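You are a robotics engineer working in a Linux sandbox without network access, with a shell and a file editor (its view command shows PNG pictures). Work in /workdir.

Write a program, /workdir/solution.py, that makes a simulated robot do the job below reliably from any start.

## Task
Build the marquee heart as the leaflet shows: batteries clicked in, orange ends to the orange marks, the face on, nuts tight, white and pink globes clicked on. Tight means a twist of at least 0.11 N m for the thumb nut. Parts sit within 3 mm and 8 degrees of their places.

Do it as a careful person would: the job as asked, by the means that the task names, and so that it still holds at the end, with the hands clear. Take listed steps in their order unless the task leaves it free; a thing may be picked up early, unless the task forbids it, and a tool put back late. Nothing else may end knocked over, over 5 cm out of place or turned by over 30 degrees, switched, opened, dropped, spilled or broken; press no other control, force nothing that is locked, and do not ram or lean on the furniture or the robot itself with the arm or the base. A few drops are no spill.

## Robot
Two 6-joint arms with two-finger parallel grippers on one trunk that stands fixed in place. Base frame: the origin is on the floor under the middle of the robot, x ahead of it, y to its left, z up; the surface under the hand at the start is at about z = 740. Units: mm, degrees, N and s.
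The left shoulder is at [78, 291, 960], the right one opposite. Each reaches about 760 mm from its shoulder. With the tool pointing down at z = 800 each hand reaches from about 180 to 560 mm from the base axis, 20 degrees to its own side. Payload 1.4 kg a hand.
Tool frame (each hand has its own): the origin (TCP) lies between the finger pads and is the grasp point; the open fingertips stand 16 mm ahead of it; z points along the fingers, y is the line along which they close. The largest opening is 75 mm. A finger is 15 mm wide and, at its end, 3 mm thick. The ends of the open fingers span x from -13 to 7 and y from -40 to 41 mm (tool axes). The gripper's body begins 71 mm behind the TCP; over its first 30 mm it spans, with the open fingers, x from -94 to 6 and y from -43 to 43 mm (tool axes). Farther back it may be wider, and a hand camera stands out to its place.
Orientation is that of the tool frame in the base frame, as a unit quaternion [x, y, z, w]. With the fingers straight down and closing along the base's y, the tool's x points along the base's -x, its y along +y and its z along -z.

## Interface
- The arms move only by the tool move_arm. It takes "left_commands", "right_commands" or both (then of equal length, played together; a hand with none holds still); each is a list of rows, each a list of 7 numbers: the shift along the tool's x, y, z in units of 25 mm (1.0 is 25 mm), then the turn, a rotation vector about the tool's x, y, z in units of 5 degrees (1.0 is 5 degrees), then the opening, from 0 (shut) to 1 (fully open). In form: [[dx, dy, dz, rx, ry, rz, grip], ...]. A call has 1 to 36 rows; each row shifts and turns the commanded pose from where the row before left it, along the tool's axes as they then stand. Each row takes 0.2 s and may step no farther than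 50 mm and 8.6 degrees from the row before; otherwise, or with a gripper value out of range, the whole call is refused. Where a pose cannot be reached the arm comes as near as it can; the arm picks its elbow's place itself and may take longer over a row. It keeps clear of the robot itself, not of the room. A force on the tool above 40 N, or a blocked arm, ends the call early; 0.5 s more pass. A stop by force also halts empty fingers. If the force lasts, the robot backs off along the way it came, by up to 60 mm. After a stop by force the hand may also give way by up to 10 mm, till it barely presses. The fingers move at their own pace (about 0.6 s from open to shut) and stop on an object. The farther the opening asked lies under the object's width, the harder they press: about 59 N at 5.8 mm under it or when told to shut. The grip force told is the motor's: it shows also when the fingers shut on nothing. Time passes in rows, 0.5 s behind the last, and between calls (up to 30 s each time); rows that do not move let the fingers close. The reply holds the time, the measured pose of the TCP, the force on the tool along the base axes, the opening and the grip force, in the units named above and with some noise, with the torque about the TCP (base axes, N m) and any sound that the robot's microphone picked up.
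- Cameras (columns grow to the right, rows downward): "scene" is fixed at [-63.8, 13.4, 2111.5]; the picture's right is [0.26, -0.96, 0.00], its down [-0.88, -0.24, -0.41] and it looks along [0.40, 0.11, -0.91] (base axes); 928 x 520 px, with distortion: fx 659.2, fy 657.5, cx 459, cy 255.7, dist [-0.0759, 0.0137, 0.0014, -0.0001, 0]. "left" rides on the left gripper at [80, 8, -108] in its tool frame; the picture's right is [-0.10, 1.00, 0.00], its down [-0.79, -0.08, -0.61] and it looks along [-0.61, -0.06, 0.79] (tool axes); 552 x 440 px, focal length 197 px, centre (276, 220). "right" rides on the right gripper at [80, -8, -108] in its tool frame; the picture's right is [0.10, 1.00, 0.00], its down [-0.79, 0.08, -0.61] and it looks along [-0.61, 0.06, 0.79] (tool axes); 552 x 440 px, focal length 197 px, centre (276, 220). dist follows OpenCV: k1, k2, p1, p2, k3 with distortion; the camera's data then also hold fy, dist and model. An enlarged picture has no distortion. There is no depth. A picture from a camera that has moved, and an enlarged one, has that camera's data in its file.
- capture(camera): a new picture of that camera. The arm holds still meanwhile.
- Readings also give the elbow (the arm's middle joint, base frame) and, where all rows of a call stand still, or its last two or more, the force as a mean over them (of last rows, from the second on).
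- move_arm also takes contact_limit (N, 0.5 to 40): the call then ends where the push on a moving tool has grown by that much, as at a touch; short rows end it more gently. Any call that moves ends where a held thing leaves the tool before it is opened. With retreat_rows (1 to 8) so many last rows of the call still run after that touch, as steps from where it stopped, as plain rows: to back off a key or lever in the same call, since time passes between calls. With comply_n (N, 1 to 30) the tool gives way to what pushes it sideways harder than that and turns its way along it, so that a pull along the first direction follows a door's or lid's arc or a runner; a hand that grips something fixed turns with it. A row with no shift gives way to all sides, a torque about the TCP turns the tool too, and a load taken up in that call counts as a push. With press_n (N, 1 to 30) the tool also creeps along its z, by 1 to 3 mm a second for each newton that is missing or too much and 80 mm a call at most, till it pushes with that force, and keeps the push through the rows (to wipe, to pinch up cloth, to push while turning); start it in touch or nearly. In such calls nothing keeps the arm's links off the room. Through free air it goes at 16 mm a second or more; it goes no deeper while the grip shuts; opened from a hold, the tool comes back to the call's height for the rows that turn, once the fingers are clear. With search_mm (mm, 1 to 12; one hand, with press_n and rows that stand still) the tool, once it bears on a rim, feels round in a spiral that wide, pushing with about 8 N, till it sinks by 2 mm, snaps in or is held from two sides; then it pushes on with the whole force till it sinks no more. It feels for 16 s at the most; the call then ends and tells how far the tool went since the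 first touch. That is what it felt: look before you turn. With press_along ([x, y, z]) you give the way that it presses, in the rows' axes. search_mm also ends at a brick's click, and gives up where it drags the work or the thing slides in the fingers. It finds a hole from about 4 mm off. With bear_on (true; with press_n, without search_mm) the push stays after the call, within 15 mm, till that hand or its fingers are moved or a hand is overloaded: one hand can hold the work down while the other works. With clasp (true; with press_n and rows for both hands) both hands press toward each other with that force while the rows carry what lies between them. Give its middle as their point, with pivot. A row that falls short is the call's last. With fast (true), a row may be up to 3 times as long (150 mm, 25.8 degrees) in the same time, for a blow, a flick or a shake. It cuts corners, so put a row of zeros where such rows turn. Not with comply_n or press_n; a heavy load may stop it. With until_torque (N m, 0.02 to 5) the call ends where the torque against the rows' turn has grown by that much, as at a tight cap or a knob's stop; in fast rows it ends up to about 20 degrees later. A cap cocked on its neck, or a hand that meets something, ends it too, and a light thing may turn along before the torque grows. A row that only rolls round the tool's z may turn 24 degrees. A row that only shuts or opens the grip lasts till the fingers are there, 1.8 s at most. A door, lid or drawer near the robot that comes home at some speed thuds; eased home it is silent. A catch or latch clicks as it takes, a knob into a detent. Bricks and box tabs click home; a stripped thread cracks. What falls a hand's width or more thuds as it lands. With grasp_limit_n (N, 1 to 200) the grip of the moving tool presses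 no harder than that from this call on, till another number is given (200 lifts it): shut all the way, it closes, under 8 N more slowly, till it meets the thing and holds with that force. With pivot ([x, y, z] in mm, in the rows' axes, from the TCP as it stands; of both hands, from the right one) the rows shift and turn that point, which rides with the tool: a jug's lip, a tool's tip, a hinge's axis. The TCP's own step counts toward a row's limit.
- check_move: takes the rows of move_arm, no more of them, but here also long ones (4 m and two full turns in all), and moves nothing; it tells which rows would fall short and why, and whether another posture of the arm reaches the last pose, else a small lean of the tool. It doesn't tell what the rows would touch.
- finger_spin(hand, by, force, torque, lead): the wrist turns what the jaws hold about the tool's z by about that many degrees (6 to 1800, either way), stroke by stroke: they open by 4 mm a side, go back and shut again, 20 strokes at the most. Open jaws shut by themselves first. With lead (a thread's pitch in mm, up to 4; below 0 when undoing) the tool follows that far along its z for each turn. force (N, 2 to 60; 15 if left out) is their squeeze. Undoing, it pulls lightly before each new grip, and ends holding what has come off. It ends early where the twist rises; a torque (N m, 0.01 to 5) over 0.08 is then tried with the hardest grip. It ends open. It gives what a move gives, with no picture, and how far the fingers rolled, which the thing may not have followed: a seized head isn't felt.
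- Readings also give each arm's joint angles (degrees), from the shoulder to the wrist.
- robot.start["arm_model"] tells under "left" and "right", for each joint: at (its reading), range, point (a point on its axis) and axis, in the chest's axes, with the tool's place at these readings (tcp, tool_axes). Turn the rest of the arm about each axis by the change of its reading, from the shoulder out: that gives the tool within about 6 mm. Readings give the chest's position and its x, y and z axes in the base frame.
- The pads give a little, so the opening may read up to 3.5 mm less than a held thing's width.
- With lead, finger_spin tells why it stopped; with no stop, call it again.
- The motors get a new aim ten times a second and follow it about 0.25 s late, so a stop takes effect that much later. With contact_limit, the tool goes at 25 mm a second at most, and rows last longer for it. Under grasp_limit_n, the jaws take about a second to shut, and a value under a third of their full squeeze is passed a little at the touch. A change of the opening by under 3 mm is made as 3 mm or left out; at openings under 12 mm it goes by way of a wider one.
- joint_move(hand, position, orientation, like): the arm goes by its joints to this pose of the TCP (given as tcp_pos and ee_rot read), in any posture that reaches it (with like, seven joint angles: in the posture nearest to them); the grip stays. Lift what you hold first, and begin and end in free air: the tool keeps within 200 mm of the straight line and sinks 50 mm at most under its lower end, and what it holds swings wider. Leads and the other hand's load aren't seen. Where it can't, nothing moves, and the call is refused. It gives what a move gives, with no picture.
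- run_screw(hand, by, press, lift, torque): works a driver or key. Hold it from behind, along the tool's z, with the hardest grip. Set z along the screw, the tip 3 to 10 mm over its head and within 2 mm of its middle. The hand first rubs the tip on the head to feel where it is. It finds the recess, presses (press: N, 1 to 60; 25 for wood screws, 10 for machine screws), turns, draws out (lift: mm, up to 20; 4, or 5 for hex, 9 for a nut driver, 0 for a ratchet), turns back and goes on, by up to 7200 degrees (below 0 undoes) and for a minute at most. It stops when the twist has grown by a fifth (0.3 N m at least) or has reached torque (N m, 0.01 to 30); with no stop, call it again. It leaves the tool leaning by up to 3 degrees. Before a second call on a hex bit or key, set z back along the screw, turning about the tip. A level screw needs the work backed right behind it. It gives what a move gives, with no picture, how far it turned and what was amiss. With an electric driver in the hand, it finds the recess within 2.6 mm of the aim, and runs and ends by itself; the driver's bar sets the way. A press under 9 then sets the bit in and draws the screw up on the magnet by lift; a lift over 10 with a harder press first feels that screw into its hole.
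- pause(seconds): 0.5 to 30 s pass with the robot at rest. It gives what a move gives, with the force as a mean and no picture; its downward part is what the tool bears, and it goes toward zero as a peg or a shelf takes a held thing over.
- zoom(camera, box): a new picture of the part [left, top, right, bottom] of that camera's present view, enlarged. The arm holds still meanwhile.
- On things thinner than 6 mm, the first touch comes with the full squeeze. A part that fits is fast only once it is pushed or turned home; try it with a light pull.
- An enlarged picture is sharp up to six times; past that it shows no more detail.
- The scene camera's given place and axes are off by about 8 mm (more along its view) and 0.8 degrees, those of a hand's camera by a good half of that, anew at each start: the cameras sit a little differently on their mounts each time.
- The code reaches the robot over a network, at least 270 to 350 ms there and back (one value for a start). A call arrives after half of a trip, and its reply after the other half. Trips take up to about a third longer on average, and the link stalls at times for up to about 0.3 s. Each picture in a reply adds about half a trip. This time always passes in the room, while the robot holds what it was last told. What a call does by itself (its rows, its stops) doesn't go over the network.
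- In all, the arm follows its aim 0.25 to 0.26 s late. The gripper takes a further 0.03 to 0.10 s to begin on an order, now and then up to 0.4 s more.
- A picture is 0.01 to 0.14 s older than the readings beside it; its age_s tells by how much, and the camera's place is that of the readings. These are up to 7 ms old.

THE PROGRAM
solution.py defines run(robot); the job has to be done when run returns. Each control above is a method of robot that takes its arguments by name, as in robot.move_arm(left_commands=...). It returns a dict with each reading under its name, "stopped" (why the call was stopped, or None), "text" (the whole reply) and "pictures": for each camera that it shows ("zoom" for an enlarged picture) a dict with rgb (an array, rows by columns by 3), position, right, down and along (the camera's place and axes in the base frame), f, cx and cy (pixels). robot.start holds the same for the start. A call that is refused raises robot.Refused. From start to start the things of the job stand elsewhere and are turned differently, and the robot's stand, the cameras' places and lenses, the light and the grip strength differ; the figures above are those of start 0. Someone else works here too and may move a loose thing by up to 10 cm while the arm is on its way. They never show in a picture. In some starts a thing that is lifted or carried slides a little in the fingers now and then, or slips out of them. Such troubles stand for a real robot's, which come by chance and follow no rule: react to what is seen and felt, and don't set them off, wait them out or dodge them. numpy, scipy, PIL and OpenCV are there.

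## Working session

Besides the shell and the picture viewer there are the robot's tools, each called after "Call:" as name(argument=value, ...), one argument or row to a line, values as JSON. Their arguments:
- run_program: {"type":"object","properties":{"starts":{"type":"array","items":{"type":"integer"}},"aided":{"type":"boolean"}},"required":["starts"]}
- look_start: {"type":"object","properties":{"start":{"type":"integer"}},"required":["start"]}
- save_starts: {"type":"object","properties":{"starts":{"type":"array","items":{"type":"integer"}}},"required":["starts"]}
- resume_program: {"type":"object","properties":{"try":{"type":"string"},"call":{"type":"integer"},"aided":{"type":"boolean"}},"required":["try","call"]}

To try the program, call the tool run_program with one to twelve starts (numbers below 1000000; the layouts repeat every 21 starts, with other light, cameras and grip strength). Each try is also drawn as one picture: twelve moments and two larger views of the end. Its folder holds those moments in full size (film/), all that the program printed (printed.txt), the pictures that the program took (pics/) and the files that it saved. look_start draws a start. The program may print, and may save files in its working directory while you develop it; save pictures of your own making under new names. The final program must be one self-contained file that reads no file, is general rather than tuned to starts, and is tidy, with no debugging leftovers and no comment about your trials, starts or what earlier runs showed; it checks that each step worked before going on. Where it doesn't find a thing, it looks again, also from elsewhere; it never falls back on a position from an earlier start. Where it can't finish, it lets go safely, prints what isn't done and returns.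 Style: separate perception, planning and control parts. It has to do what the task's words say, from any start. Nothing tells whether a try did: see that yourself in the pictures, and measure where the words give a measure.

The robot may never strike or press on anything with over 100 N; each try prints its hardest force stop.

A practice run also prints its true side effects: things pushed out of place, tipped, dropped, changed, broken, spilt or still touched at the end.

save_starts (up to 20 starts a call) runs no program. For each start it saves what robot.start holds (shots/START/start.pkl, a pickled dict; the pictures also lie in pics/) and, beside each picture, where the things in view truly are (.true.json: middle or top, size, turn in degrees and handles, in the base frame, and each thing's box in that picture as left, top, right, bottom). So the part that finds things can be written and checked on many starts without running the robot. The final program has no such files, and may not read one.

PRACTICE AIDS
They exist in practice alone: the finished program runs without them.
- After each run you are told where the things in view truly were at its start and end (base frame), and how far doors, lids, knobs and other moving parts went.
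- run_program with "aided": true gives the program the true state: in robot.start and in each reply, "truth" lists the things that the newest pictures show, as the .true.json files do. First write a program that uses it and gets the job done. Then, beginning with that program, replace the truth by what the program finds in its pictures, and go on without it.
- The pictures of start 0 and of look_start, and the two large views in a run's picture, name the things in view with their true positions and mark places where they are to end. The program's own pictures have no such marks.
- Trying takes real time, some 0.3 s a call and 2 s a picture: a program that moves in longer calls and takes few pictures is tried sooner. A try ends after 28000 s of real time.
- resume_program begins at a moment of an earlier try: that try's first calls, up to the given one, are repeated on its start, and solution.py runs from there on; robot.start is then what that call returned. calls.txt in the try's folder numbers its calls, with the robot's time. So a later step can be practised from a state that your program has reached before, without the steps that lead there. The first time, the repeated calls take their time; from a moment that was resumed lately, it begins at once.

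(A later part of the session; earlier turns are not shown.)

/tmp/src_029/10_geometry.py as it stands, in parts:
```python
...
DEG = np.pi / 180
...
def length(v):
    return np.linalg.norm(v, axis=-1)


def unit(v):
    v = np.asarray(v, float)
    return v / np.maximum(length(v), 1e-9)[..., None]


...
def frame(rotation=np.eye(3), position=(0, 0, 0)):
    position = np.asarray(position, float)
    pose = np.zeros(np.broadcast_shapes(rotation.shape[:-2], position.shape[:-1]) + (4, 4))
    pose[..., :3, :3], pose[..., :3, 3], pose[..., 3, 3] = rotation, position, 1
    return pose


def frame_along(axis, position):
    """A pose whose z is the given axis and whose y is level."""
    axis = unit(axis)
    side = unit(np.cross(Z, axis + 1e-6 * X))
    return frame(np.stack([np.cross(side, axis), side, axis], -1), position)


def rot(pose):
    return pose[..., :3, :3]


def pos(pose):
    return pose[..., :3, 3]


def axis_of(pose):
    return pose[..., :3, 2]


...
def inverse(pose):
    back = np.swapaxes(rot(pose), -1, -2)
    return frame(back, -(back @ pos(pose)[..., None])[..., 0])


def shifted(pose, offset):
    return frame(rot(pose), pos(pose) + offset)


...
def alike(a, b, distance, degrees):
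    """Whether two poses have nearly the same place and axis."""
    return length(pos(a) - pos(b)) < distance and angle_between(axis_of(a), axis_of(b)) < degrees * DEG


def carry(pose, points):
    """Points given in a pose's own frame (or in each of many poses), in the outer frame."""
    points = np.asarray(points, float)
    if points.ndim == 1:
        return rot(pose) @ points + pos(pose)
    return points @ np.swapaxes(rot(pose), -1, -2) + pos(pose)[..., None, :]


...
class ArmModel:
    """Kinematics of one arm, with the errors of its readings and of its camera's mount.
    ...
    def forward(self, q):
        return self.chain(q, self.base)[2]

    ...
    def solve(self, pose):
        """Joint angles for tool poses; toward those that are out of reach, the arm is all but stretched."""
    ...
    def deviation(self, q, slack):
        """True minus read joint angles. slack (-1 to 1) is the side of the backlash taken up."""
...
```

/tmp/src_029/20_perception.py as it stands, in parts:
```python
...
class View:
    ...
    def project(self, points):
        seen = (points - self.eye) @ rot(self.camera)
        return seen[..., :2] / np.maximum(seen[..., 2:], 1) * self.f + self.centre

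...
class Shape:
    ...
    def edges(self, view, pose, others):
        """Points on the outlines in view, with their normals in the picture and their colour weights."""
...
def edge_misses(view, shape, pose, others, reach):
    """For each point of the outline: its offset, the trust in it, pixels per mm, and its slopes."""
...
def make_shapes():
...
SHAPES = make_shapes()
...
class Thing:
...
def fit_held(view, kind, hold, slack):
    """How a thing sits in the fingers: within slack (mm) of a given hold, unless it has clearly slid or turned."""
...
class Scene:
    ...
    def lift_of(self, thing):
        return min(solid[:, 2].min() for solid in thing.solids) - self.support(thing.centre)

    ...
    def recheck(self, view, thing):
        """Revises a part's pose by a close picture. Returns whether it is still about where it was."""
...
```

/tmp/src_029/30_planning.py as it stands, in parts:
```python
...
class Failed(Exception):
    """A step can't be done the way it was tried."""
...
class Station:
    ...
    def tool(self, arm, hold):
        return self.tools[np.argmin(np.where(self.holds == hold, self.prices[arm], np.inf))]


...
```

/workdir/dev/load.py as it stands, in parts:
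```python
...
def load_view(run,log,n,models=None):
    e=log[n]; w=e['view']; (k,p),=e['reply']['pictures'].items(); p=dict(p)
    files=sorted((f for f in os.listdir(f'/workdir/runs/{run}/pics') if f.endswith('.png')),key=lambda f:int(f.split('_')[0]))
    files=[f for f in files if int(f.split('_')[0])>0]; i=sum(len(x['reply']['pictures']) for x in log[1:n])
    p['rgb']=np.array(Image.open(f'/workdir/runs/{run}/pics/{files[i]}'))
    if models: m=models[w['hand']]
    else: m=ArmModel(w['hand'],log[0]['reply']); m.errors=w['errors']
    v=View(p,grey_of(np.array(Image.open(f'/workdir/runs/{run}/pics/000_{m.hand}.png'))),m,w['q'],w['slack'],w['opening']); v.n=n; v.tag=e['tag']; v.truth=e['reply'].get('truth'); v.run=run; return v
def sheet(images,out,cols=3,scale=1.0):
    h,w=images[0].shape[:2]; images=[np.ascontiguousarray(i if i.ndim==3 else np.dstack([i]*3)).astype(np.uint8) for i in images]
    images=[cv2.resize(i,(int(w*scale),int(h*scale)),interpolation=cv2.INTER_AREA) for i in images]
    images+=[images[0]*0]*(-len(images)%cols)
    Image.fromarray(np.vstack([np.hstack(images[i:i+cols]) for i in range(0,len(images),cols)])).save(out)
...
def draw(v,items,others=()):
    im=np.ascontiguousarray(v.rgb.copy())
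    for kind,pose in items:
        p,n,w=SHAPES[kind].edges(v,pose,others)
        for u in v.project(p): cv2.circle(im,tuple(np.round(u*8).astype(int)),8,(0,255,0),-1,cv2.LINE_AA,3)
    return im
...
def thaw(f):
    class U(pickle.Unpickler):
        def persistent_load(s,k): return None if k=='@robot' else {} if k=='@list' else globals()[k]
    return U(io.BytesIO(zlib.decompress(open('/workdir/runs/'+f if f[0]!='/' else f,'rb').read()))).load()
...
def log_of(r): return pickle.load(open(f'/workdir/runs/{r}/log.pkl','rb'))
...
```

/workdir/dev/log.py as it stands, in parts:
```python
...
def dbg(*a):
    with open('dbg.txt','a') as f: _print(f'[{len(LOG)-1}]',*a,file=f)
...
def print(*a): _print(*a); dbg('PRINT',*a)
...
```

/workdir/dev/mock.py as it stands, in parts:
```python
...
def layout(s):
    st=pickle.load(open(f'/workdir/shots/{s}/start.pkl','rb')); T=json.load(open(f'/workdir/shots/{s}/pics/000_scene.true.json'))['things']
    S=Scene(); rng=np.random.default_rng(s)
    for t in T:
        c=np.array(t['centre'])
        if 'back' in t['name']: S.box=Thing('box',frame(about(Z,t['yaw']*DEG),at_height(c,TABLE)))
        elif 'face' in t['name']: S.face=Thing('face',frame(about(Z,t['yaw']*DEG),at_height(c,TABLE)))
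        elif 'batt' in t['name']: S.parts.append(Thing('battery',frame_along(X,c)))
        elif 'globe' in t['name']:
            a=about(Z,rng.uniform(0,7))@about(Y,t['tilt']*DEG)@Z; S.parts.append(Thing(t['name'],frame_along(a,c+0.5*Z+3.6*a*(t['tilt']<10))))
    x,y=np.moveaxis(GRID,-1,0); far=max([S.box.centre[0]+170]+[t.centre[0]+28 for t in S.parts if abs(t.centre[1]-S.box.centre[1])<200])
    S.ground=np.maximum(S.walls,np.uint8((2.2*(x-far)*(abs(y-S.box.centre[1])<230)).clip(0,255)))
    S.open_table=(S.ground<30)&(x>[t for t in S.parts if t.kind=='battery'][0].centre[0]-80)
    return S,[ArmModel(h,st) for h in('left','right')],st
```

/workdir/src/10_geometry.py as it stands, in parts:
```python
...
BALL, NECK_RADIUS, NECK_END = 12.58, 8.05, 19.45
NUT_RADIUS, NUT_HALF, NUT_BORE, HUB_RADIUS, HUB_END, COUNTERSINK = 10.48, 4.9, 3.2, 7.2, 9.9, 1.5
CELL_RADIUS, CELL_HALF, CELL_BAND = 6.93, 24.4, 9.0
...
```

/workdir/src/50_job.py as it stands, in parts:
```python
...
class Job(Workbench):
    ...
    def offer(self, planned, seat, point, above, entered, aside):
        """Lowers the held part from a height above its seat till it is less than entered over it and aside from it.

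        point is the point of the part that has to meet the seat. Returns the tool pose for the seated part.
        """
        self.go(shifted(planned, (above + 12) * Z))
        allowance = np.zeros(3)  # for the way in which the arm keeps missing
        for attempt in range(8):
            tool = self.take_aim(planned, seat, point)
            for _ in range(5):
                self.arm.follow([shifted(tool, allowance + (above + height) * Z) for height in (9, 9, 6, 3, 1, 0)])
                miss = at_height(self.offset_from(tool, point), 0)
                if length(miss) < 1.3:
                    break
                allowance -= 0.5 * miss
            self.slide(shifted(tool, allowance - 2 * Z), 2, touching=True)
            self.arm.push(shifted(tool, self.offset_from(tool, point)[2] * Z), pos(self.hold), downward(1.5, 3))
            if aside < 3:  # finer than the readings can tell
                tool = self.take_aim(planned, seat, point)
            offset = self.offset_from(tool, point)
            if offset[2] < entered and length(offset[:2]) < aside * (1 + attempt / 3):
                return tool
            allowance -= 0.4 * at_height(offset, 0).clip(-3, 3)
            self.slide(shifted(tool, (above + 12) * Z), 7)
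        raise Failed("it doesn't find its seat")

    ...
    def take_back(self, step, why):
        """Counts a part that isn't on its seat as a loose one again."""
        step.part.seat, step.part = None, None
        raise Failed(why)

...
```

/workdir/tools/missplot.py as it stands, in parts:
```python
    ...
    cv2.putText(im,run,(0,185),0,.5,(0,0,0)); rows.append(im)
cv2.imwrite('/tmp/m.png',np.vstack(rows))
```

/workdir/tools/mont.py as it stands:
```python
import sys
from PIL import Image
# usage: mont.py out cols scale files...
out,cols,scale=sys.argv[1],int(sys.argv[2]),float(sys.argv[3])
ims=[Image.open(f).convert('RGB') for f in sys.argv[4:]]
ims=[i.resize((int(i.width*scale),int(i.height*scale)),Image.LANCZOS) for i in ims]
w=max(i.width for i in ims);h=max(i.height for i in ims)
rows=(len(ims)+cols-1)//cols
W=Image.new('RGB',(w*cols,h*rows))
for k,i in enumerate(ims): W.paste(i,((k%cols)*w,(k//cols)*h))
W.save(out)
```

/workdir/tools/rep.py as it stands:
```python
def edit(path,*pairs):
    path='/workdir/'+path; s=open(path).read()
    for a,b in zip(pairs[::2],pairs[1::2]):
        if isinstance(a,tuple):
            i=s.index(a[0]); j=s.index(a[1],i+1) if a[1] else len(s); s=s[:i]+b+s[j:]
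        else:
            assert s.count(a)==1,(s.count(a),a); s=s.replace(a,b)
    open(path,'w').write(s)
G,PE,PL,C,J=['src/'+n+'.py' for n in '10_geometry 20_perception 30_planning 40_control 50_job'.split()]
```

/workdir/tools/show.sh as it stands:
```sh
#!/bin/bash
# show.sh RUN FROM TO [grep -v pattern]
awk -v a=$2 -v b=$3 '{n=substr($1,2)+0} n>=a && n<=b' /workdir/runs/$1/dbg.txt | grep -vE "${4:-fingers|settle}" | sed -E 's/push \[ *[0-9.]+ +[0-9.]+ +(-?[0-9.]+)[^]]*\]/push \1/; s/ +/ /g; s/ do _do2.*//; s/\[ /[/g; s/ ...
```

```bash
cd /workdir && cat > dev/nutbias.py <<'P'
exec(open('/workdir/dev/load.py').read())
num=lambda s:np.array(re.findall(r'-?\d+\.?\d*',s),float)
def cases():
    R=[]
    for d in sorted(_g.glob('/workdir/runs/02[79]_*')):
        L=open(d+'/dbg.txt').read().split('\n'); step=''; log=None; first=True; run=d.split('/')[-1]
        for i,l in enumerate(L):
            if '=====' in l: step=l
            if 'nut' not in step: continue
            if 'fingers 0' in l: first=True
            if first and ' offset ' in l and 'measure heart' in L[i-1] and ('push' in L[i-3] or 'push' in L[i-4]):
                log=log or log_of(run); first=False
                n=int(num(L[i-2])[0]); o=num(l.split('offset')[1]); v=load_view(run,log,n); h=num(L[i-2].split('hold')[1])
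                P=v.tool@frame_along(h[3:6],h[:3]); s=unit(pos(P)-v.eye); a=unit(s[:2]); el=np.degrees(np.arcsin(-s[2]))
                e=o-5*Z
                if length(e-s*(e@s))<0.55: R.append((el,v,shifted(P,-s*(e@s)),s,e@s))
    return sorted(R,key=lambda r:r[0])
P
cat > /tmp/nb.py <<'P'
exec(open('/workdir/dev/nutbias.py').read())
R=cases(); print(len(R)); sh=SHAPES['nut']; ims=[]
for el,v,P,s,b in R:
    p,n,w=sh.edges(v,P,()); m=edge_misses(v,sh,P,(),0.8); q=carry(inverse(P),p); r=length(q[:,:2]); z=q[:,2]
    eye=unit(carry(inverse(P),v.eye)[:2]); near=unit(q[:,:2])@eye
    mm=m[:,0]/m[:,2]; ok=m[:,1]>0.5
    parts={'topfar':(r>9)&(z>4.8)&(near<-0.5),'topnear':(r>9)&(z>4.8)&(near>0.5),'topside':(r>9)&(z>4.8)&(abs(near)<=0.5),'side':(r>9)&(abs(z)<4.8),'bot':(r>9)&(z<-4.8),'hubside':(r>6)&(r<9)&(z>-9.8),'hubend':(r>6)&(r<9)&(z<=-9.8),'borefar':(r<4)&(near<-.5),'borenear':(r<4)&(near>.5),'boreside':(r<4)&(abs(near)<.5)}
    if el<53 or len(ims)%4==0: print(f'el{el:.0f} b{b:.1f}',' '.join(f'{k}:{np.median(mm[x&ok]):.2f}({(x&ok).sum()})' for k,x in parts.items() if (x&ok).any()))
    c=v.project(pos(P)).astype(int); im=draw(v,[('nut',P)]); ims.append(cv2.resize(np.pad(im,((100,100),(100,100),(0,0)))[c[1]+10:c[1]+180,c[0]+15:c[0]+185],None,fx=2.6,fy=2.6,interpolation=cv2.INTER_CUBIC))
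sheet([ims[i] for i in (1,4,8,11,14,30)],'/tmp/m.png',3)
P
python /tmp/nb.py
```

```text
66
el10 b-1.7 topfar:0.12(22) topside:0.61(1) bot:0.03(3) hubside:0.16(5) hubend:0.18(23)
el13 b-2.6 topfar:0.22(25) bot:0.17(5) hubside:0.31(9) hubend:0.26(24)
el14 b-2.0 topfar:0.17(24) bot:0.07(7) hubside:0.29(8) hubend:0.24(24)
el19 b-2.6 topfar:0.17(23) bot:0.13(4) hubside:0.31(4) hubend:0.29(24)
el19 b-2.9 topfar:0.22(24) bot:0.07(4) hubside:0.34(6) hubend:0.25(24)
el19 b-2.9 topfar:0.23(24) bot:0.07(5) hubside:0.31(4) hubend:0.31(25)
el19 b-2.4 topfar:0.11(24) bot:0.13(4) hubside:0.31(6) hubend:0.30(24)
el24 b-3.2 topfar:0.25(45) topnear:0.05(22) topside:0.18(1) bot:0.01(4) hubside:0.19(3) hubend:0.29(23) borefar:0.09(8) borenear:-0.09(8) boreside:0.01(4)
el32 b-2.9 topfar:0.23(45) topnear:0.05(23) bot:0.15(5) hubside:0.29(1) hubend:0.28(25) borefar:0.14(8) borenear:-0.02(9) boreside:0.07(5)
el34 b-2.7 topfar:0.20(48) topnear:0.10(25) bot:0.08(6) hubend:0.32(25) borefar:0.13(8) borenear:0.02(9) boreside:0.07(6)
el37 b-3.0 topfar:0.14(49) topnear:0.06(24) bot:0.17(9) hubend:0.33(24) borefar:0.11(9) borenear:-0.02(9) boreside:0.04(6)
el49 b-1.5 topfar:0.19(48) topnear:0.51(25) bot:0.07(25) hubend:0.18(13) borefar:0.00(9) borenear:0.35(10) boreside:0.05(8)
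el50 b-1.1 topfar:0.08(46) topnear:0.06(25) bot:0.02(31) hubend:0.20(16) borefar:0.02(9) borenear:0.00(10) boreside:0.01(8)
el52 b-1.1 topfar:0.06(42) topnear:0.06(23) topside:0.01(2) bot:0.09(26) hubend:0.26(15) borefar:0.07(8) borenear:0.11(9) boreside:0.05(7)
el53 b-0.3 topfar:0.09(48) topnear:-0.00(25) bot:-0.04(25) hubend:0.19(13) borefar:0.13(9) borenear:0.04(10) boreside:0.06(8)
el55 b0.2 topfar:0.03(48) topnear:0.02(25) bot:0.02(27) hubend:0.34(10) borefar:0.10(10) borenear:0.11(10) boreside:0.08(8)
el56 b0.1 topfar:0.02(45) topnear:-0.05(23) topside:0.01(1) bot:-0.05(24) hubend:0.37(8) borefar:0.17(8) borenear:0.01(9) boreside:0.10(8)
el60 b1.0 topfar:-0.00(43) topnear:-0.11(23) topside:0.02(4) bot:-0.04(25) borefar:0.13(2) borenear:0.01(10) boreside:0.08(6)
el62 b1.4 topfar:-0.06(48) topnear:-0.10(24) bot:-0.07(25) borefar:0.16(2) borenear:0.06(9) boreside:0.01(8)
el62 b1.0 topfar:-0.08(51) topnear:-0.01(27) bot:-0.07(26) borefar:0.06(5) borenear:0.10(6) boreside:0.10(9)
el63 b1.1 topfar:-0.09(48) topnear:-0.04(24) bot:-0.07(25) borenear:-0.01(7) boreside:0.04(5)
el64 b0.7 topfar:-0.04(49) topnear:-0.07(26) bot:-0.01(25) borefar:0.17(5) borenear:0.08(10) boreside:0.12(10)
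el69 b0.9 topfar:-0.05(49) topnear:-0.05(26) bot:-0.01(25) borefar:0.11(9) borenear:0.08(10) boreside:0.15(9)
el70 b1.3 topfar:-0.07(47) topnear:-0.09(24) topside:-0.13(2) bot:-0.07(22) borefar:0.20(8) borenear:-0.06(10) boreside:0.06(7)
el72 b0.9 topfar:-0.09(49) topnear:-0.01(26) bot:-0.05(20) borefar:0.07(4) borenear:-0.03(10) boreside:0.07(8)
el76 b0.2 topfar:-0.03(26) topnear:-0.01(27) borefar:0.12(10) borenear:0.07(10) boreside:0.08(10)
el81 b0.9 topfar:-0.09(16) topnear:-0.05(19) topside:-0.07(14) borefar:0.05(9) borenear:0.14(10) boreside:0.05(10)
```

View /tmp/m.png

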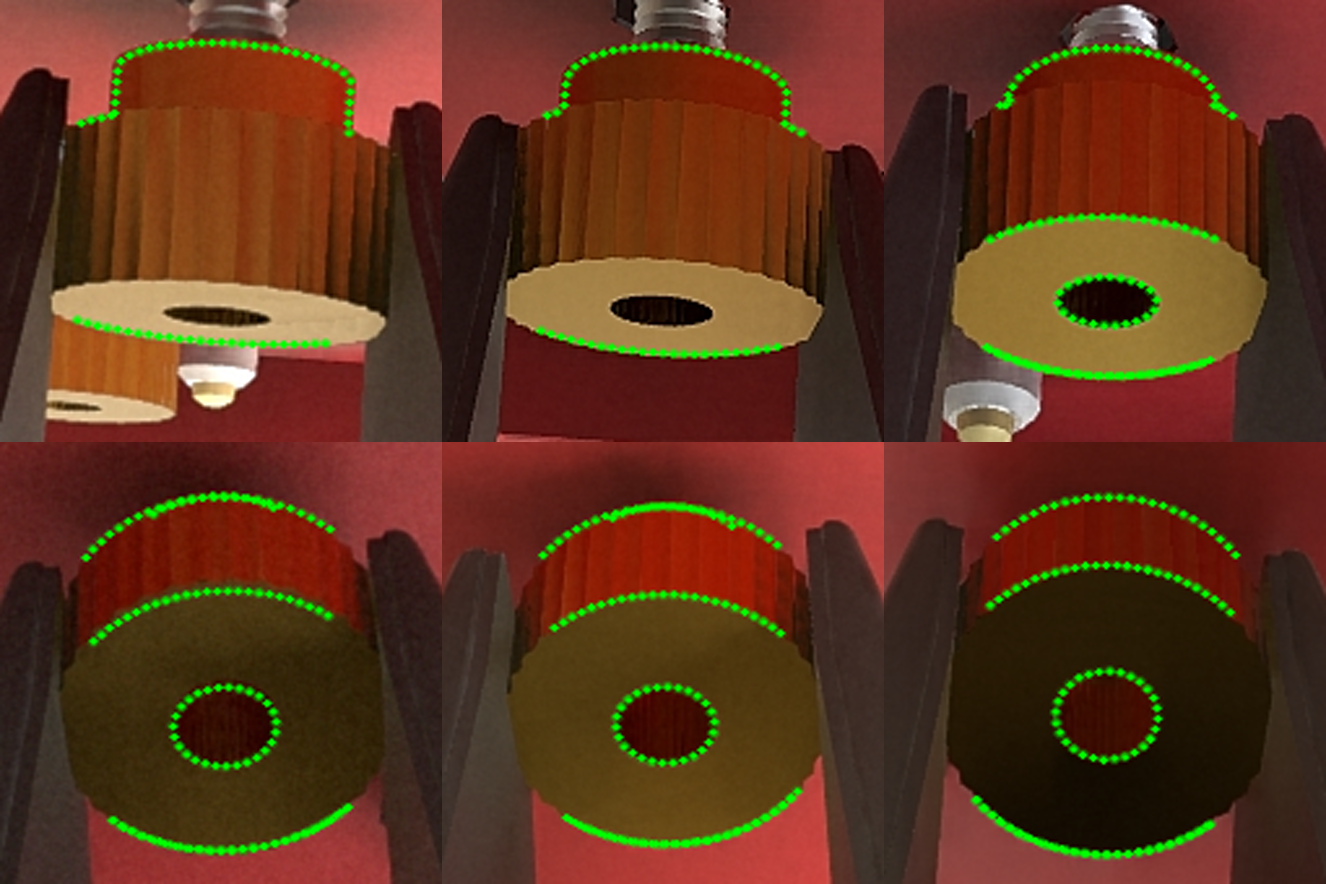

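```bash
cd /workdir && cat > /tmp/nb2.py <<'P'
exec(open('/workdir/dev/nutbias.py').read())
R=cases(); el=np.array([r[0] for r in R])
for dims in ((10.48,4.9,3.2,7.2,9.9),(10.48,5,3.3,7.5,10),(10.43,5,3.3,7.5,10),(10.38,5,3.3,7.5,10),(10.38,5.03,3.3,7.5,10.05),(10.34,5,3.3,7.5,10)):
    NUT_RADIUS, NUT_HALF, NUT_BORE, HUB_RADIUS, HUB_END=dims; SHAPES=make_shapes(); E=[]
    for _,v,P,s,b in R:
        P=P@frame(position=(HUB_END-9.9)*Z); hold=inverse(v.tool)@P
        for sl in (1.7,.7,.7,.7): seen=fit_held(v,'nut',hold,sl); hold=inverse(v.tool)@seen.pose
        e=carry(seen.pose,-HUB_END*Z)-carry(P,-HUB_END*Z)
        E.append((e@s,e[:2]@unit(s[:2]),e[2],seen.share))
    E=np.array(E)
    print(dims,*[f'| el{a}-{b}: d{E[m,0].mean():.2f}±{E[m,0].std():.2f} al{E[m,1].mean():.2f} q{E[m,3].min():.2f}' for a,b in ((0,22),(22,40),(40,58),(58,74),(74,90)) for m in [(el>a)&(el<=b)]])
P
python /tmp/nb2.py
```

```text
(10.48, 4.9, 3.2, 7.2, 9.9) | el0-22: d-3.22±0.35 al-3.08 q0.95 | el22-40: d-3.17±0.23 al-2.70 q0.99 | el40-58: d-0.33±0.59 al-0.21 q0.93 | el58-74: d0.66±0.38 al0.24 q0.92 | el74-90: d0.00±0.57 al-0.13 q0.99
(10.48, 5, 3.3, 7.5, 10) | el0-22: d-0.20±0.17 al-0.20 q0.95 | el22-40: d-0.46±0.13 al-0.40 q0.99 | el40-58: d0.54±0.33 al0.32 q0.93 | el58-74: d0.94±0.39 al0.35 q0.92 | el74-90: d0.18±0.61 al-0.03 q1.00
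(10.43, 5, 3.3, 7.5, 10) | el0-22: d-0.17±0.16 al-0.18 q0.95 | el22-40: d-0.59±0.11 al-0.50 q0.99 | el40-58: d0.09±0.33 al0.08 q0.92 | el58-74: d0.33±0.37 al0.11 q0.91 | el74-90: d-0.35±0.65 al-0.05 q1.00
(10.38, 5, 3.3, 7.5, 10) | el0-22: d-0.18±0.19 al-0.19 q0.95 | el22-40: d-0.67±0.12 al-0.55 q0.99 | el40-58: d-0.38±0.34 al-0.17 q0.93 | el58-74: d-0.27±0.39 al-0.14 q0.91 | el74-90: d-0.89±0.70 al-0.08 q1.00
(10.38, 5.03, 3.3, 7.5, 10.05) | el0-22: d0.06±0.14 al0.03 q0.95 | el22-40: d-0.19±0.10 al-0.17 q0.99 | el40-58: d-0.10±0.33 al-0.02 q0.93 | el58-74: d-0.10±0.40 al-0.07 q0.91 | el74-90: d-0.83±0.68 al-0.09 q1.00
(10.34, 5, 3.3, 7.5, 10) | el0-22: d-0.22±0.20 al-0.22 q0.95 | el22-40: d-0.74±0.10 al-0.60 q0.99 | el40-58: d-0.74±0.34 al-0.37 q0.94 | el58-74: d-0.75±0.37 al-0.32 q0.92 | el74-90: d-1.31±0.73 al-0.09 q1.00
```

```bash
cd /workdir && python - <<'P'
import sys; sys.path.insert(0,'/workdir/tools')
from rep import *
edit(G,'10.48, 4.9, 3.2, 7.2, 9.9, 1.5','10.4, 5.03, 3.3, 7.5, 10.05, 1.5')
edit(J,'aside * (1 + attempt / 3)','aside * (1 + attempt / 8)')
P
cat > /tmp/nb3.py <<'P'
exec(open('/workdir/dev/load.py').read())
num=lambda s:np.array(re.findall(r'-?\d+\.?\d*',s),float)
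N=0; Q=[]
for d in sorted(_g.glob('/workdir/runs/029_*')):
    run=d.split('/')[-1]; log=log_of(run); j=None
    for l in open(d+'/dbg.txt'):
        if '=====' in l: st=f"{run}/state_{l.split('call')[1].split()[0]}.bin"; j=None
        if 'refresh nut' in l:
            j=j or thaw(st); S=j.scene; S.parts=[p for p in S.parts if p.kind!='nut' or p.seat is not None]
            n=int(num(l)[0]); ok='True' in l; a=num(l.split('True' if ok else 'False')[1]); v=load_view(run,log,n)
            t=Thing('nut',frame_along(a[3:6],a[:3])); old=t.pose; r=S.recheck(v,t); N+=1
            if ok and r: Q.append((a[6],t.quality,S.lift_of(t),S.lift_of(Thing('nut',old))))
            if r!=ok or not ok or not alike(old,t.pose,3,8): print(run[-3:],n,ok,r,a[:7],t.centre,t.axis,round(t.quality,2))
Q=np.array(Q); print(N,Q.mean(0),Q.std(0),Q.min(0))
P
python /tmp/nb3.py
```

```text
735 624 True True [550.8  149.9  780.7    0.24   0.97  -0.     0.7 ] [550.7  149.46 780.64] [ 0.51  0.67 -0.54] 0.76
735 660 True True [396.8   10.5  765.6   -0.01  -0.01   1.     0.97] [395.59   9.8  760.62] [-0.01 -0.01  1.  ] 1.0
738 232 False False [425.5  143.1  780.7    0.     0.     1.     0.99] [425.5 143.1 780.7] [0. 0. 1.] 0.0
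738 250 True True [501.8  323.9  752.9   -0.47   0.83   0.3    0.9 ] [501.64 324.38 749.88] [-0.48  0.83  0.28] 0.82
738 457 False False [487.4   90.4  780.7    0.     0.     1.     0.98] [487.4  90.4 780.7] [0. 0. 1.] 0.0
745 576 False True [499.3   64.6  780.4    0.43   0.9   -0.04   0.89] [499.84  64.37 780.14] [ 0.38  0.92 -0.01] 0.99
745 582 False True [500.    65.3  780.6    0.39   0.92  -0.01   0.99] [500.11  64.81 780.46] [ 0.39  0.92 -0.01] 0.99
745 624 False True [489.9   47.   780.7    0.     0.     1.     0.99] [498.82  65.33 781.47] [0.38 0.93 0.01] 1.0
746 191 True True [ 608.4  -118.7   750.8    -0.68   -0.13    0.73    0.66] [ 606.99 -119.65  752.29] [-0.8   0.19  0.57] 0.99
753 491 False False [451.   147.3  780.7    0.     0.     1.     0.98] [451.  147.3 780.7] [0. 0. 1.] 0.0
139 [0.95 0.96 0.5  0.29] [0.07 0.05 1.06 1.29] [ 0.61  0.69 -1.6  -1.86]
```

```bash
cd /workdir && for r in 735 738 745 753; do echo "--- $r"; awk '/=====/{n=($0~/nut/)} n' runs/029_start$r/dbg.txt | grep "FAILED\|SEARCH\|False" | cut -c1-130; done; grep -B14 -A6 "FAILED it isn't between" runs/029_start735/dbg.txt | cut -c1-140;  grep -B8 "FAILED it isn't in the fingers" runs/029_start735/dbg.txt | cut -c1-160; grep -B8 "FAILED it has slid" runs/029_start745/dbg.txt | cut -c1-140
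```

```text
--- 735
[224] FAILED it isn't between the fingers < turn_nut tighten screw_nut_on persist do _do2 build run run <module>
[570] FAILED it isn't on its seat < take_back inspect screw_nut_on persist do _do2 build run run
[579] FAILED it isn't in the fingers < take fetch screw_nut_on persist do _do2 build run run <module>
[584] SEARCH nut (array([552.4 , 147.25, 754.  ]), 2) [[551.0, 151.0, 780.0]]
[621] SEARCH nut () [[551.0, 151.0, 780.0]]
--- 738
[230] FAILED it isn't on its seat < take_back inspect screw_nut_on persist do _do2 build run run
[232] refresh nut False [425.5 143.1 780.7] ax [0. 0. 1.] q0.99 0 
[234] SEARCH nut (array([425.46, 143.07, 780.7 ]), 2) [[454.0, 114.0, 780.0], [323.0, -176.0, 751.0], [659.0, -79.0, 748.0]]
[234] FAILED it isn't where it was < fetch screw_nut_on persist do _do2 build run run <module> _run_code
[454] FAILED it isn't on its seat < take_back inspect screw_nut_on persist do _do2 build run run
[457] refresh nut False [487.4  90.4 780.7] ax [0. 0. 1.] q0.98 0 
[459] SEARCH nut (array([487.42,  90.39, 780.7 ]), 2) [[502.0, 112.0, 780.0], [323.0, -176.0, 751.0]]
[459] FAILED it isn't where it was < fetch screw_nut_on persist do _do2 build run run <module> _run_code
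--- 745
[497] FAILED it has slid too far in the fingers < take_aim offer screw_nut_on persist do _do2 build run run <module>
[533] FAILED it isn't on its seat < take_back inspect screw_nut_on persist do _do2 build run run
[571] SEARCH nut () [[490.0, 47.0, 781.0], [500.0, 66.0, 781.0]]
[576] refresh nut False [499.3  64.6 780.4] ax [ 0.43  0.9  -0.04] q0.89 1 
[578] SEARCH nut (array([499.34,  64.56, 780.42]), 1) [[490.0, 47.0, 781.0], [501.0, 64.0, 780.0]]
[578] FAILED it isn't where it was < fetch screw_nut_on persist do _do2 build run run <module> _run_code
[582] refresh nut False [500.   65.3 780.6] ax [ 0.39  0.92 -0.01] q0.99 1 
[584] SEARCH nut (array([500.03,  65.34, 780.56]), 2) [[490.0, 47.0, 781.0], [500.0, 64.0, 780.0]]
[584] FAILED it isn't where it was < fetch screw_nut_on persist do _do2 build run run <module> _run_code
[621] SEARCH nut () [[490.0, 47.0, 781.0], [500.0, 64.0, 780.0]]
[624] refresh nut False [489.9  47.  780.7] ax [0. 0. 1.] q0.99 0 
[626] SEARCH nut (array([489.85,  47.04, 780.7 ]), 3) [[500.0, 64.0, 780.0]]
[626] FAILED it isn't where it was < fetch screw_nut_on persist do _do2 build run run <module> _run_code
[663] SEARCH nut () [[500.0, 64.0, 780.0]]
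--- 753
[488] FAILED it isn't on its seat < take_back inspect screw_nut_on persist do _do2 build run run
[491] refresh nut False [451.  147.3 780.7] ax [0. 0. 1.] q0.98 0 
[493] SEARCH nut (array([451.03, 147.34, 780.7 ]), 2) [[468.0, 164.0, 780.0]]
[493] FAILED it isn't where it was < fetch screw_nut_on persist do _do2 build run run <module> _run_code
[530] SEARCH nut () [[468.0, 164.0, 780.0]]
[203] offset [-1.7  0.2 11.1]
[204] offset [ 1.3  0.2 12.1]
[205] offset [1.4 0.1 5.8]
[206] push [ 0.  0. -3.  0.  0.  0.] off [-0.3  0.2 -0.5] F [2.2 0.3 3.1] M [0.1  0.02 0.03] w 19.8
[207] hold [-0.8 -0.9 11.1] ax [ 0.35  0.   -0.94] q1.00 n83 
[208] measure heart [ 0.2  -0.08 -2.05  0.01 -0.37 -0.22] q0.93 n231
[208] offset [ 0.1 -0.2  4.7]
[209] fingers 27.96 -> 27.6 0.2
[211] measure heart [ 3.95 -1.46 -0.29 -0.14 -0.66 -0.16] q0.94 n248
[212] inspect [-0.  -0.2  4.4 -0.2  0.5 -0.2] 
[215] push [0 0 0 0 0 0] off [-1.4 -4.9 -2.2] F [ 5.8 -2.5 -0.4] M [0.03 0.06 0.04] w 33.8
[221] settle [ 1.21 -0.72  1.72] [-0.08 -0.47  0.01]
[222] measure heart [-6.61  3.15 -1.28 -0.02  0.05  0.26] q0.98 n187
[224] fingers 0 -> 0.0 39.9
[224] FAILED it isn't between the fingers < turn_nut tighten screw_nut_on persist do _do2 build run run <module>
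[225] fingers 34 -> 34.1 0.1
[226] PRINT nut 1: it isn't between the fingers
[227] measure heart [ 0.36  0.32 -0.43 -0.06 -0.1   0.04] q1.00 n165
[228] inspect [-0.3  0.2  5.4  0.   0.  -0.2] 
[230] push [0 0 0 0 0 0] off [ -6.3  -0.8 -10.3] F [ 3.1 -0.8 -1.8] M [0.   0.07 0.04] w 34.1
[233] settle [ 1.36 -0.76 -0.09] [-0.08 -0.05  0.02]
[570] FAILED it isn't on its seat < take_back inspect screw_nut_on persist do _do2 build run run
[570] PRINT nut 3: it isn't on its seat
[570] plan nut L pick [537.7 135.1 791.1] ax [ 0.01 -0.13 -0.99] place [537.7 135.1 791.1] ax [ 0.01 -0.13 -0.99] last
[573] refresh nut True [555.9 147.7 779.8] ax [0.44 0.9  0.02] q0.61 1 
[573] plan nut L pick [551.9 148.7 790.6] ax [ 0.42 -0.11 -0.9 ] place [431.9 327.6 761.3] ax [ 0.44  0.04 -0.9 ] rest az 0
[575] refresh nut True [553.8 148.1 781.1] ax [0.53 0.85 0.  ] q0.91 2 
[578] settle [-0.91  0.97 -0.52] [0.33 0.19 0.15]
[579] fingers 0 -> 14.8 23.4
[579] FAILED it isn't in the fingers < take fetch screw_nut_on persist do _do2 build run run <module>
[490] offset [-10.4  -8.5   9.1]
[491] offset [-12.4 -10.3   1.9]
[492] offset [-10.8  -9.    5.2]
[493] offset [-11.1  -9.3   2.4]
[494] offset [-9.8 -8.1 -0. ]
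[495] push [ 0.  0. -3.  0.  0.  0.] off [-11.8  -9.4  -0.4] F [4.4 3.6 3.7] M [-0.05  0.06  0.01] w 19.6
[496] hold [ 0.9 -0.2  9.2] ax [-0.22  0.01 -0.98] q1.00 n127 
[497] measure heart [-1.78 -0.97 -0.78 -0.05  0.26  0.01] q1.00 n212
[497] FAILED it has slid too far in the fingers < take_aim offer screw_nut_on persist do _do2 build run run <module>
```

```bash
cd /workdir && cat tools/q.py && python tools/q.py 029_start745 484 496 && python tools/q.py 029_start735 213 226; W=130 tools/show.sh 029_start745 466 490
```

```text
import pickle,sys,numpy as np
np.set_printoptions(precision=1,suppress=True,linewidth=200)
L=pickle.load(open(f'/workdir/runs/{sys.argv[1]}/log.pkl','rb'))
known=('z of','mean force','_tcp_pos','_ee_rot','_ft_force','_wrist_torque','_grip_width','_grasp_force','_joint angles','_elbow','time','text','pictures','stopped','truth','chest position','chest axes')
for n in range(int(sys.argv[2]),int(sys.argv[3])+1):
    e=L[n]; r=e['reply']
    if e['name']!='move_arm': continue
    h='left' if 'left_commands' in e['args'] else 'right'; m=e.get('move')
    print(n,h[0],len(e['args'][h+'_commands']),r['time'],np.array(r[h+'_joint angles']),np.array(r[h+'_tcp_pos']).round(),np.array(r[h+'_ft_force']).round(),r[h+'_grip_width'],*(['aim',np.degrees(m['aim']).round(),'miss',m['miss'][:3].round()] if m else []),{k[:60]:str(v)[:80] for k,v in r.items() if not k.endswith(known)} or '')
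486 r 7 989.6 [39.1 73.7  0.  21.8 65.2 89.4 -6.7] [498.  51. 829.] [-6. -4.  0.] 19.6 aim [39. 73. 24. 64.  1. -7.] miss [-5. -5.  9.] 
489 r 7 992.8 [39.2 76.1  0.  22.8 62.6 89.1 -6.7] [497.  53. 803.] [-5. -4. -0.] 19.6 aim [39. 76. 25. 62.  1. -7.] miss [-10.  -8.  -7.] 
490 r 7 995.0 [39.1 74.8  0.  24.6 62.  89.2 -6.7] [498.  52. 807.] [1. 1. 2.] 19.6 aim [39. 75. 25. 62.  1. -7.] miss [-15. -13.  -3.] 
491 r 7 997.3 [39.1 74.9  0.  25.9 61.2 89.3 -6.7] [496.  51. 799.] [3. 2. 0.] 19.6 aim [39. 75. 25. 61.  1. -7.] miss [-22. -19. -10.] 
492 r 7 999.5 [39.1 75.2  0.  24.6 61.8 89.3 -6.6] [497.  52. 803.] [2. 2. 0.] 19.6 aim [39. 76. 25. 61.  1. -7.] miss [-27. -23.  -7.] 
493 r 7 1001.8 [39.2 76.   0.  23.7 62.2 89.3 -6.7] [497.  52. 800.] [1. 1. 0.] 19.6 aim [39. 76. 25. 61.  1. -7.] miss [-33. -27. -10.] 
494 r 26 1007.8 [39.3 76.3  0.  23.6 61.7 89.2 -6.6] [497.  54. 798.] [4. 3. 4.] 19.6 aim [39. 77. 25. 60.  1. -7.] miss [-37. -31.   2.] 
495 r 3 1009.2 [39.2 75.6  0.  25.2 61.3 89.1 -6.6] [496.  52. 797.] [4. 4. 4.] 19.6 
213 l 36 456.9 [ 16.8  60.8   0.   51.6  49.7 116.9  49.4] [595. 186. 816.] [ 8. -2. -1.] 33.8 
214 l 4 458.6 [ 17.6  61.8   0.   54.3  45.5 119.   47. ] [595. 185. 798.] [-3.  2.  1.] 33.8 aim [-18.  62.  55.  45.  29. -47.] miss [ 0. -1. -2.] 
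215 l 6 460.7 [ 14.4  52.5   0.   74.2  23.1 101.   14.4] [593. 185. 794.] [ 6. -2. -0.] 33.8 
216 l 6 462.8 [ 17.8  61.4   0.   55.   45.2 119.3  46.5] [594. 185. 799.] [-4.  1.  1.] 33.8 aim [-18.  62.  54.  46.  30. -47.] miss [-1. -1. -0.] 
217 l 2 464.0 [ 17.4  61.9   0.   54.2  45.7 118.9  47.1] [595. 187. 798.] [-6.  2.  1.] 33.8 aim [-17.  63.  54.  46.  29. -47.] miss [ 0. -2.  2.] 
218 l 2 465.3 [ 17.4  61.6   0.   54.9  44.7 119.3  46.8] [596. 188. 798.] [-1. -1.  1.] 33.8 aim [-17.  63.  55.  45.  30. -47.] miss [ 1. -1.  2.] 
219 l 2 466.6 [ 17.4  61.7   0.   54.7  44.9 119.3  47. ] [596. 188. 798.] [-3. -0.  2.] 33.8 aim [-17.  63.  54.  45.  29. -47.] miss [ 1. -1.  2.] 
220 l 2 467.9 [ 17.4  61.6   0.   54.9  44.7 119.2  46.9] [596. 188. 798.] [ 0. -1.  2.] 33.8 aim [-17.  63.  54.  45.  29. -47.] miss [ 1. -1.  2.] 
221 l 2 469.1 [ 17.4  61.6   0.   54.9  44.7 119.2  46.9] [596. 188. 798.] [-0. -1.  2.] 33.8 aim [-17.  63.  54.  45.  29. -47.] miss [ 1. -1.  2.] 
223 l 6 471.8 [ 17.4  59.5   0.   59.5  40.7 119.3  46.7] [595. 188. 797.] [ 4. -2.  3.] 33.8 aim [-17.  60.  60.  40.  29. -46.] miss [ 6. -3. 17.] 
224 l 2 474.6 [ 17.3  59.5   0.   59.8  40.3 119.9  46.5] [595. 191. 797.] [ 4. -2.  3.] 0.0 
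225 l 2 476.1 [ 17.3  59.4   0.   59.9  39.6 119.6  46.6] [598. 189. 797.] [ 3. -0.  1.] 34.1 
226 l 7 478.4 [ 17.1  56.8   0.   55.6  47.1 119.5  46.6] [596. 192. 837.] [ 1.  0. -2.] 34.1 aim [-17.  56.  55.  47.  30. -46.] miss [-1.  0. -5.] 
[467] hold [1.5 -0.2 9.] ax [-.39 -0. -.92] q1.00 n123 
[468] measure heart [-.62 -.93 -.61 .12 .56 .08] q1.00 n162
[469] offset [-0.8 -0.6 11.6]
[470] offset [-1.2 -0. 6.4]
[471] push -3. off [-1.4 -0.1 -0.] F [1.4 1.5 1.9] M [-.07 .03 .02] w 19.9
[472] hold [1.6 -0.2 8.9] ax [-.39 -0. -.92] q.99 n122 
[473] measure heart [.82 -.83 -1.31 0.1 .51 -0.1] q1.00 n153
[473] offset [-2.5 0.9 7.3]
[475] hold [2. -0.2 9.1] ax [-.35 -.01 -.94] q1.00 n123 
[476] measure heart [-.74 1.29 .27 .08 .21 0.4] q1.00 n163
[477] offset [2. 0.3 13.2]
[478] offset [-0.4 -1.4 12.1]
[479] offset [-1.8 -2.1 6.3]
[480] offset [1.7 0.7 11.7]
[481] offset [0.3 0.3 8.9]
[482] offset [1.1 1. 6.2]
[483] push -3. off [0.9 0.8 -0.2] F [1.9 0.2 3.] M [-.05 .08 -.02] w 19.6
[484] hold [1.1 -0.2 9.4] ax [-.24 .01 -.97] q.99 n127 
[485] measure heart [.03 .95 -1.15 -.04 .34 -.25] q.99 n160
[485] offset [2. 1.6 8.1]
[487] hold [1. -0.2 9.6] ax [-.24 .01 -.97] q1.00 n128 
[488] measure heart [5.6 4.5 .72 .02 .15 -.04] q1.00 n197
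[489] offset [-10.6 -7.8 5.]
[490] offset [-10.4 -8.5 9.1]
```

```bash
cd /workdir && cat > /tmp/d.py <<'P'
exec(open('/workdir/dev/load.py').read())
log=log_of('029_start735'); w=log[222]['view']; m=ArmModel('left',log[0]['reply']); m.errors=w['errors']
print('errors',m.errors[:10]/DEG,m.errors[10:13],m.errors[16:19])
print('pic q',w['q']/DEG)
for n in (214,221,223,226):
    e=log[n]; mv=e['move']; print(n,'goal',pos(mv['goal']),axis_of(mv['goal']),'pose',pos(mv['pose']),axis_of(mv['pose']),'aim',mv['aim']/DEG,'q',mv['q']/DEG)
    q=m.solve(mv['goal']); print('    solve',q/DEG,'read for it',(q-m.deviation(q-m.errors[:6],0))/DEG,'fwd',pos(m.forward(q)),'orth',np.abs(rot(mv['goal'])@rot(mv['goal']).T-np.eye(3)).max())
print(np.array(log[223]['args']['left_commands']))
print(log[223]['reply']['text'][:900])
P
python /tmp/d.py
```

```text
errors [ 0.06 -0.47  0.26 -5.84  0.28 -0.81  0.01 -0.09 -0.02 -0.27] [-0.91 -5.39  4.26] [-16.29  -0.3    2.32]
pic q [-17.47  61.64  55.    44.61  29.29 -46.99]
214 goal [601.77 180.71 811.03] [ 0.49  0.36 -0.79] pose [602.2  179.43 809.23] [ 0.49  0.36 -0.79] aim [-17.63  62.48  54.51  45.49  29.23 -46.86] q [-17.67  61.83  54.31  45.48  29.02 -47.03]
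    solve [-17.44  62.07  54.09  40.28  29.34 -47.69] read for it [-17.5   61.66  54.19  45.9   29.17 -46.88] fwd [601.77 180.71 811.03] orth 4.440892098500626e-16
221 goal [601.77 180.71 807.03] [ 0.49  0.36 -0.79] pose [602.92 180.   808.71] [ 0.49  0.36 -0.79] aim [-17.18  62.67  54.34  45.39  28.84 -46.62] q [-17.42  61.69  54.82  44.76  29.27 -46.91]
    solve [-17.44  62.35  54.47  39.61  29.34 -47.69] read for it [-17.5   61.94  54.57  45.23  29.17 -46.88] fwd [601.77 180.71 807.03] orth 1.1102230246251565e-16
223 goal [595.2  184.02 792.13] [ 0.49  0.36 -0.79] pose [601.38 180.91 808.76] [ 0.51  0.36 -0.78] aim [-17.04  60.13  60.37  40.43  29.09 -46.48] q [-17.4   59.5   59.54  40.68  29.26 -46.71]
    solve [-17.32  61.31  60.01  35.05  29.29 -47.56] read for it [-17.38  60.91  60.11  40.67  29.12 -46.75] fwd [595.2  184.02 792.13] orth 2.220446049250313e-16
226 goal [603.33 183.85 854.  ] [ 0.52  0.36 -0.77] pose [602.17 184.22 848.84] [ 0.52  0.36 -0.78] aim [-16.96  55.62  55.27  47.35  29.63 -46.26] q [-17.13  56.74  55.64  47.09  29.52 -46.6 ]
    solve [-17.23  56.68  55.4   41.53  29.85 -47.32] read for it [-17.29  56.3   55.51  47.13  29.67 -46.5 ] fwd [603.33 183.85 854.  ] orth 8.881784197001252e-16
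[[-0.3  -0.03 -0.28  0.17 -0.28 -0.18  0.45]
 [ 0.13  0.02  0.08  0.04  0.08  0.01  0.45]
 [ 0.07  0.08  0.1  -0.06 -0.03  0.01  0.45]
 [ 0.13  0.03  0.09  0.03  0.06  0.01  0.45]
 [ 0.07  0.08  0.1  -0.06 -0.03  0.01  0.45]
 [ 0.    0.    0.    0.    0.    0.    0.45]]
time: 471.8
left_tcp_pos: [595.0, 188.3, 796.8]
left_ee_rot: [-0.284, 0.91, 0.12, 0.276]
left_ft_force: [3.7, -2.2, 3.3]
left_wrist_torque: [0.04, 0.03, 0.07]
left_grip_width: 33.8
left_grasp_force: 0.5
left_joint angles: [17.4, 59.5, 0.0, 59.5, 40.7, 119.3, 46.7]
left_elbow: [296.0, 226.0, 1094.1]
right_tcp_pos: [251.6, -387.7, 1017.3]
right_ee_rot: [0.253, 0.961, -0.025, 0.105]
right_ft_force: [-1.1, 0.5, -0.3]
right_wrist_torque: [-0.01, 0.04, 0.0]
right_grip_width: 30.9
right_grasp_force: 0.0
right_joint angles: [-25.0, -14.5, 0.0, 107.8, 74.3, 90.7, 4.4]
right_elbow: [18.1, -281.0, 1215.8]
left joints allow a turn about the tool's z of: [170.0, -70.0]
chest position: [-0.1, 0.1, 960.0]
chest axes: [[1.0, 0.0, 0.0001], [0.0, 1.0, 0.0], [-0.0001, 0.0, 1.0]]
```

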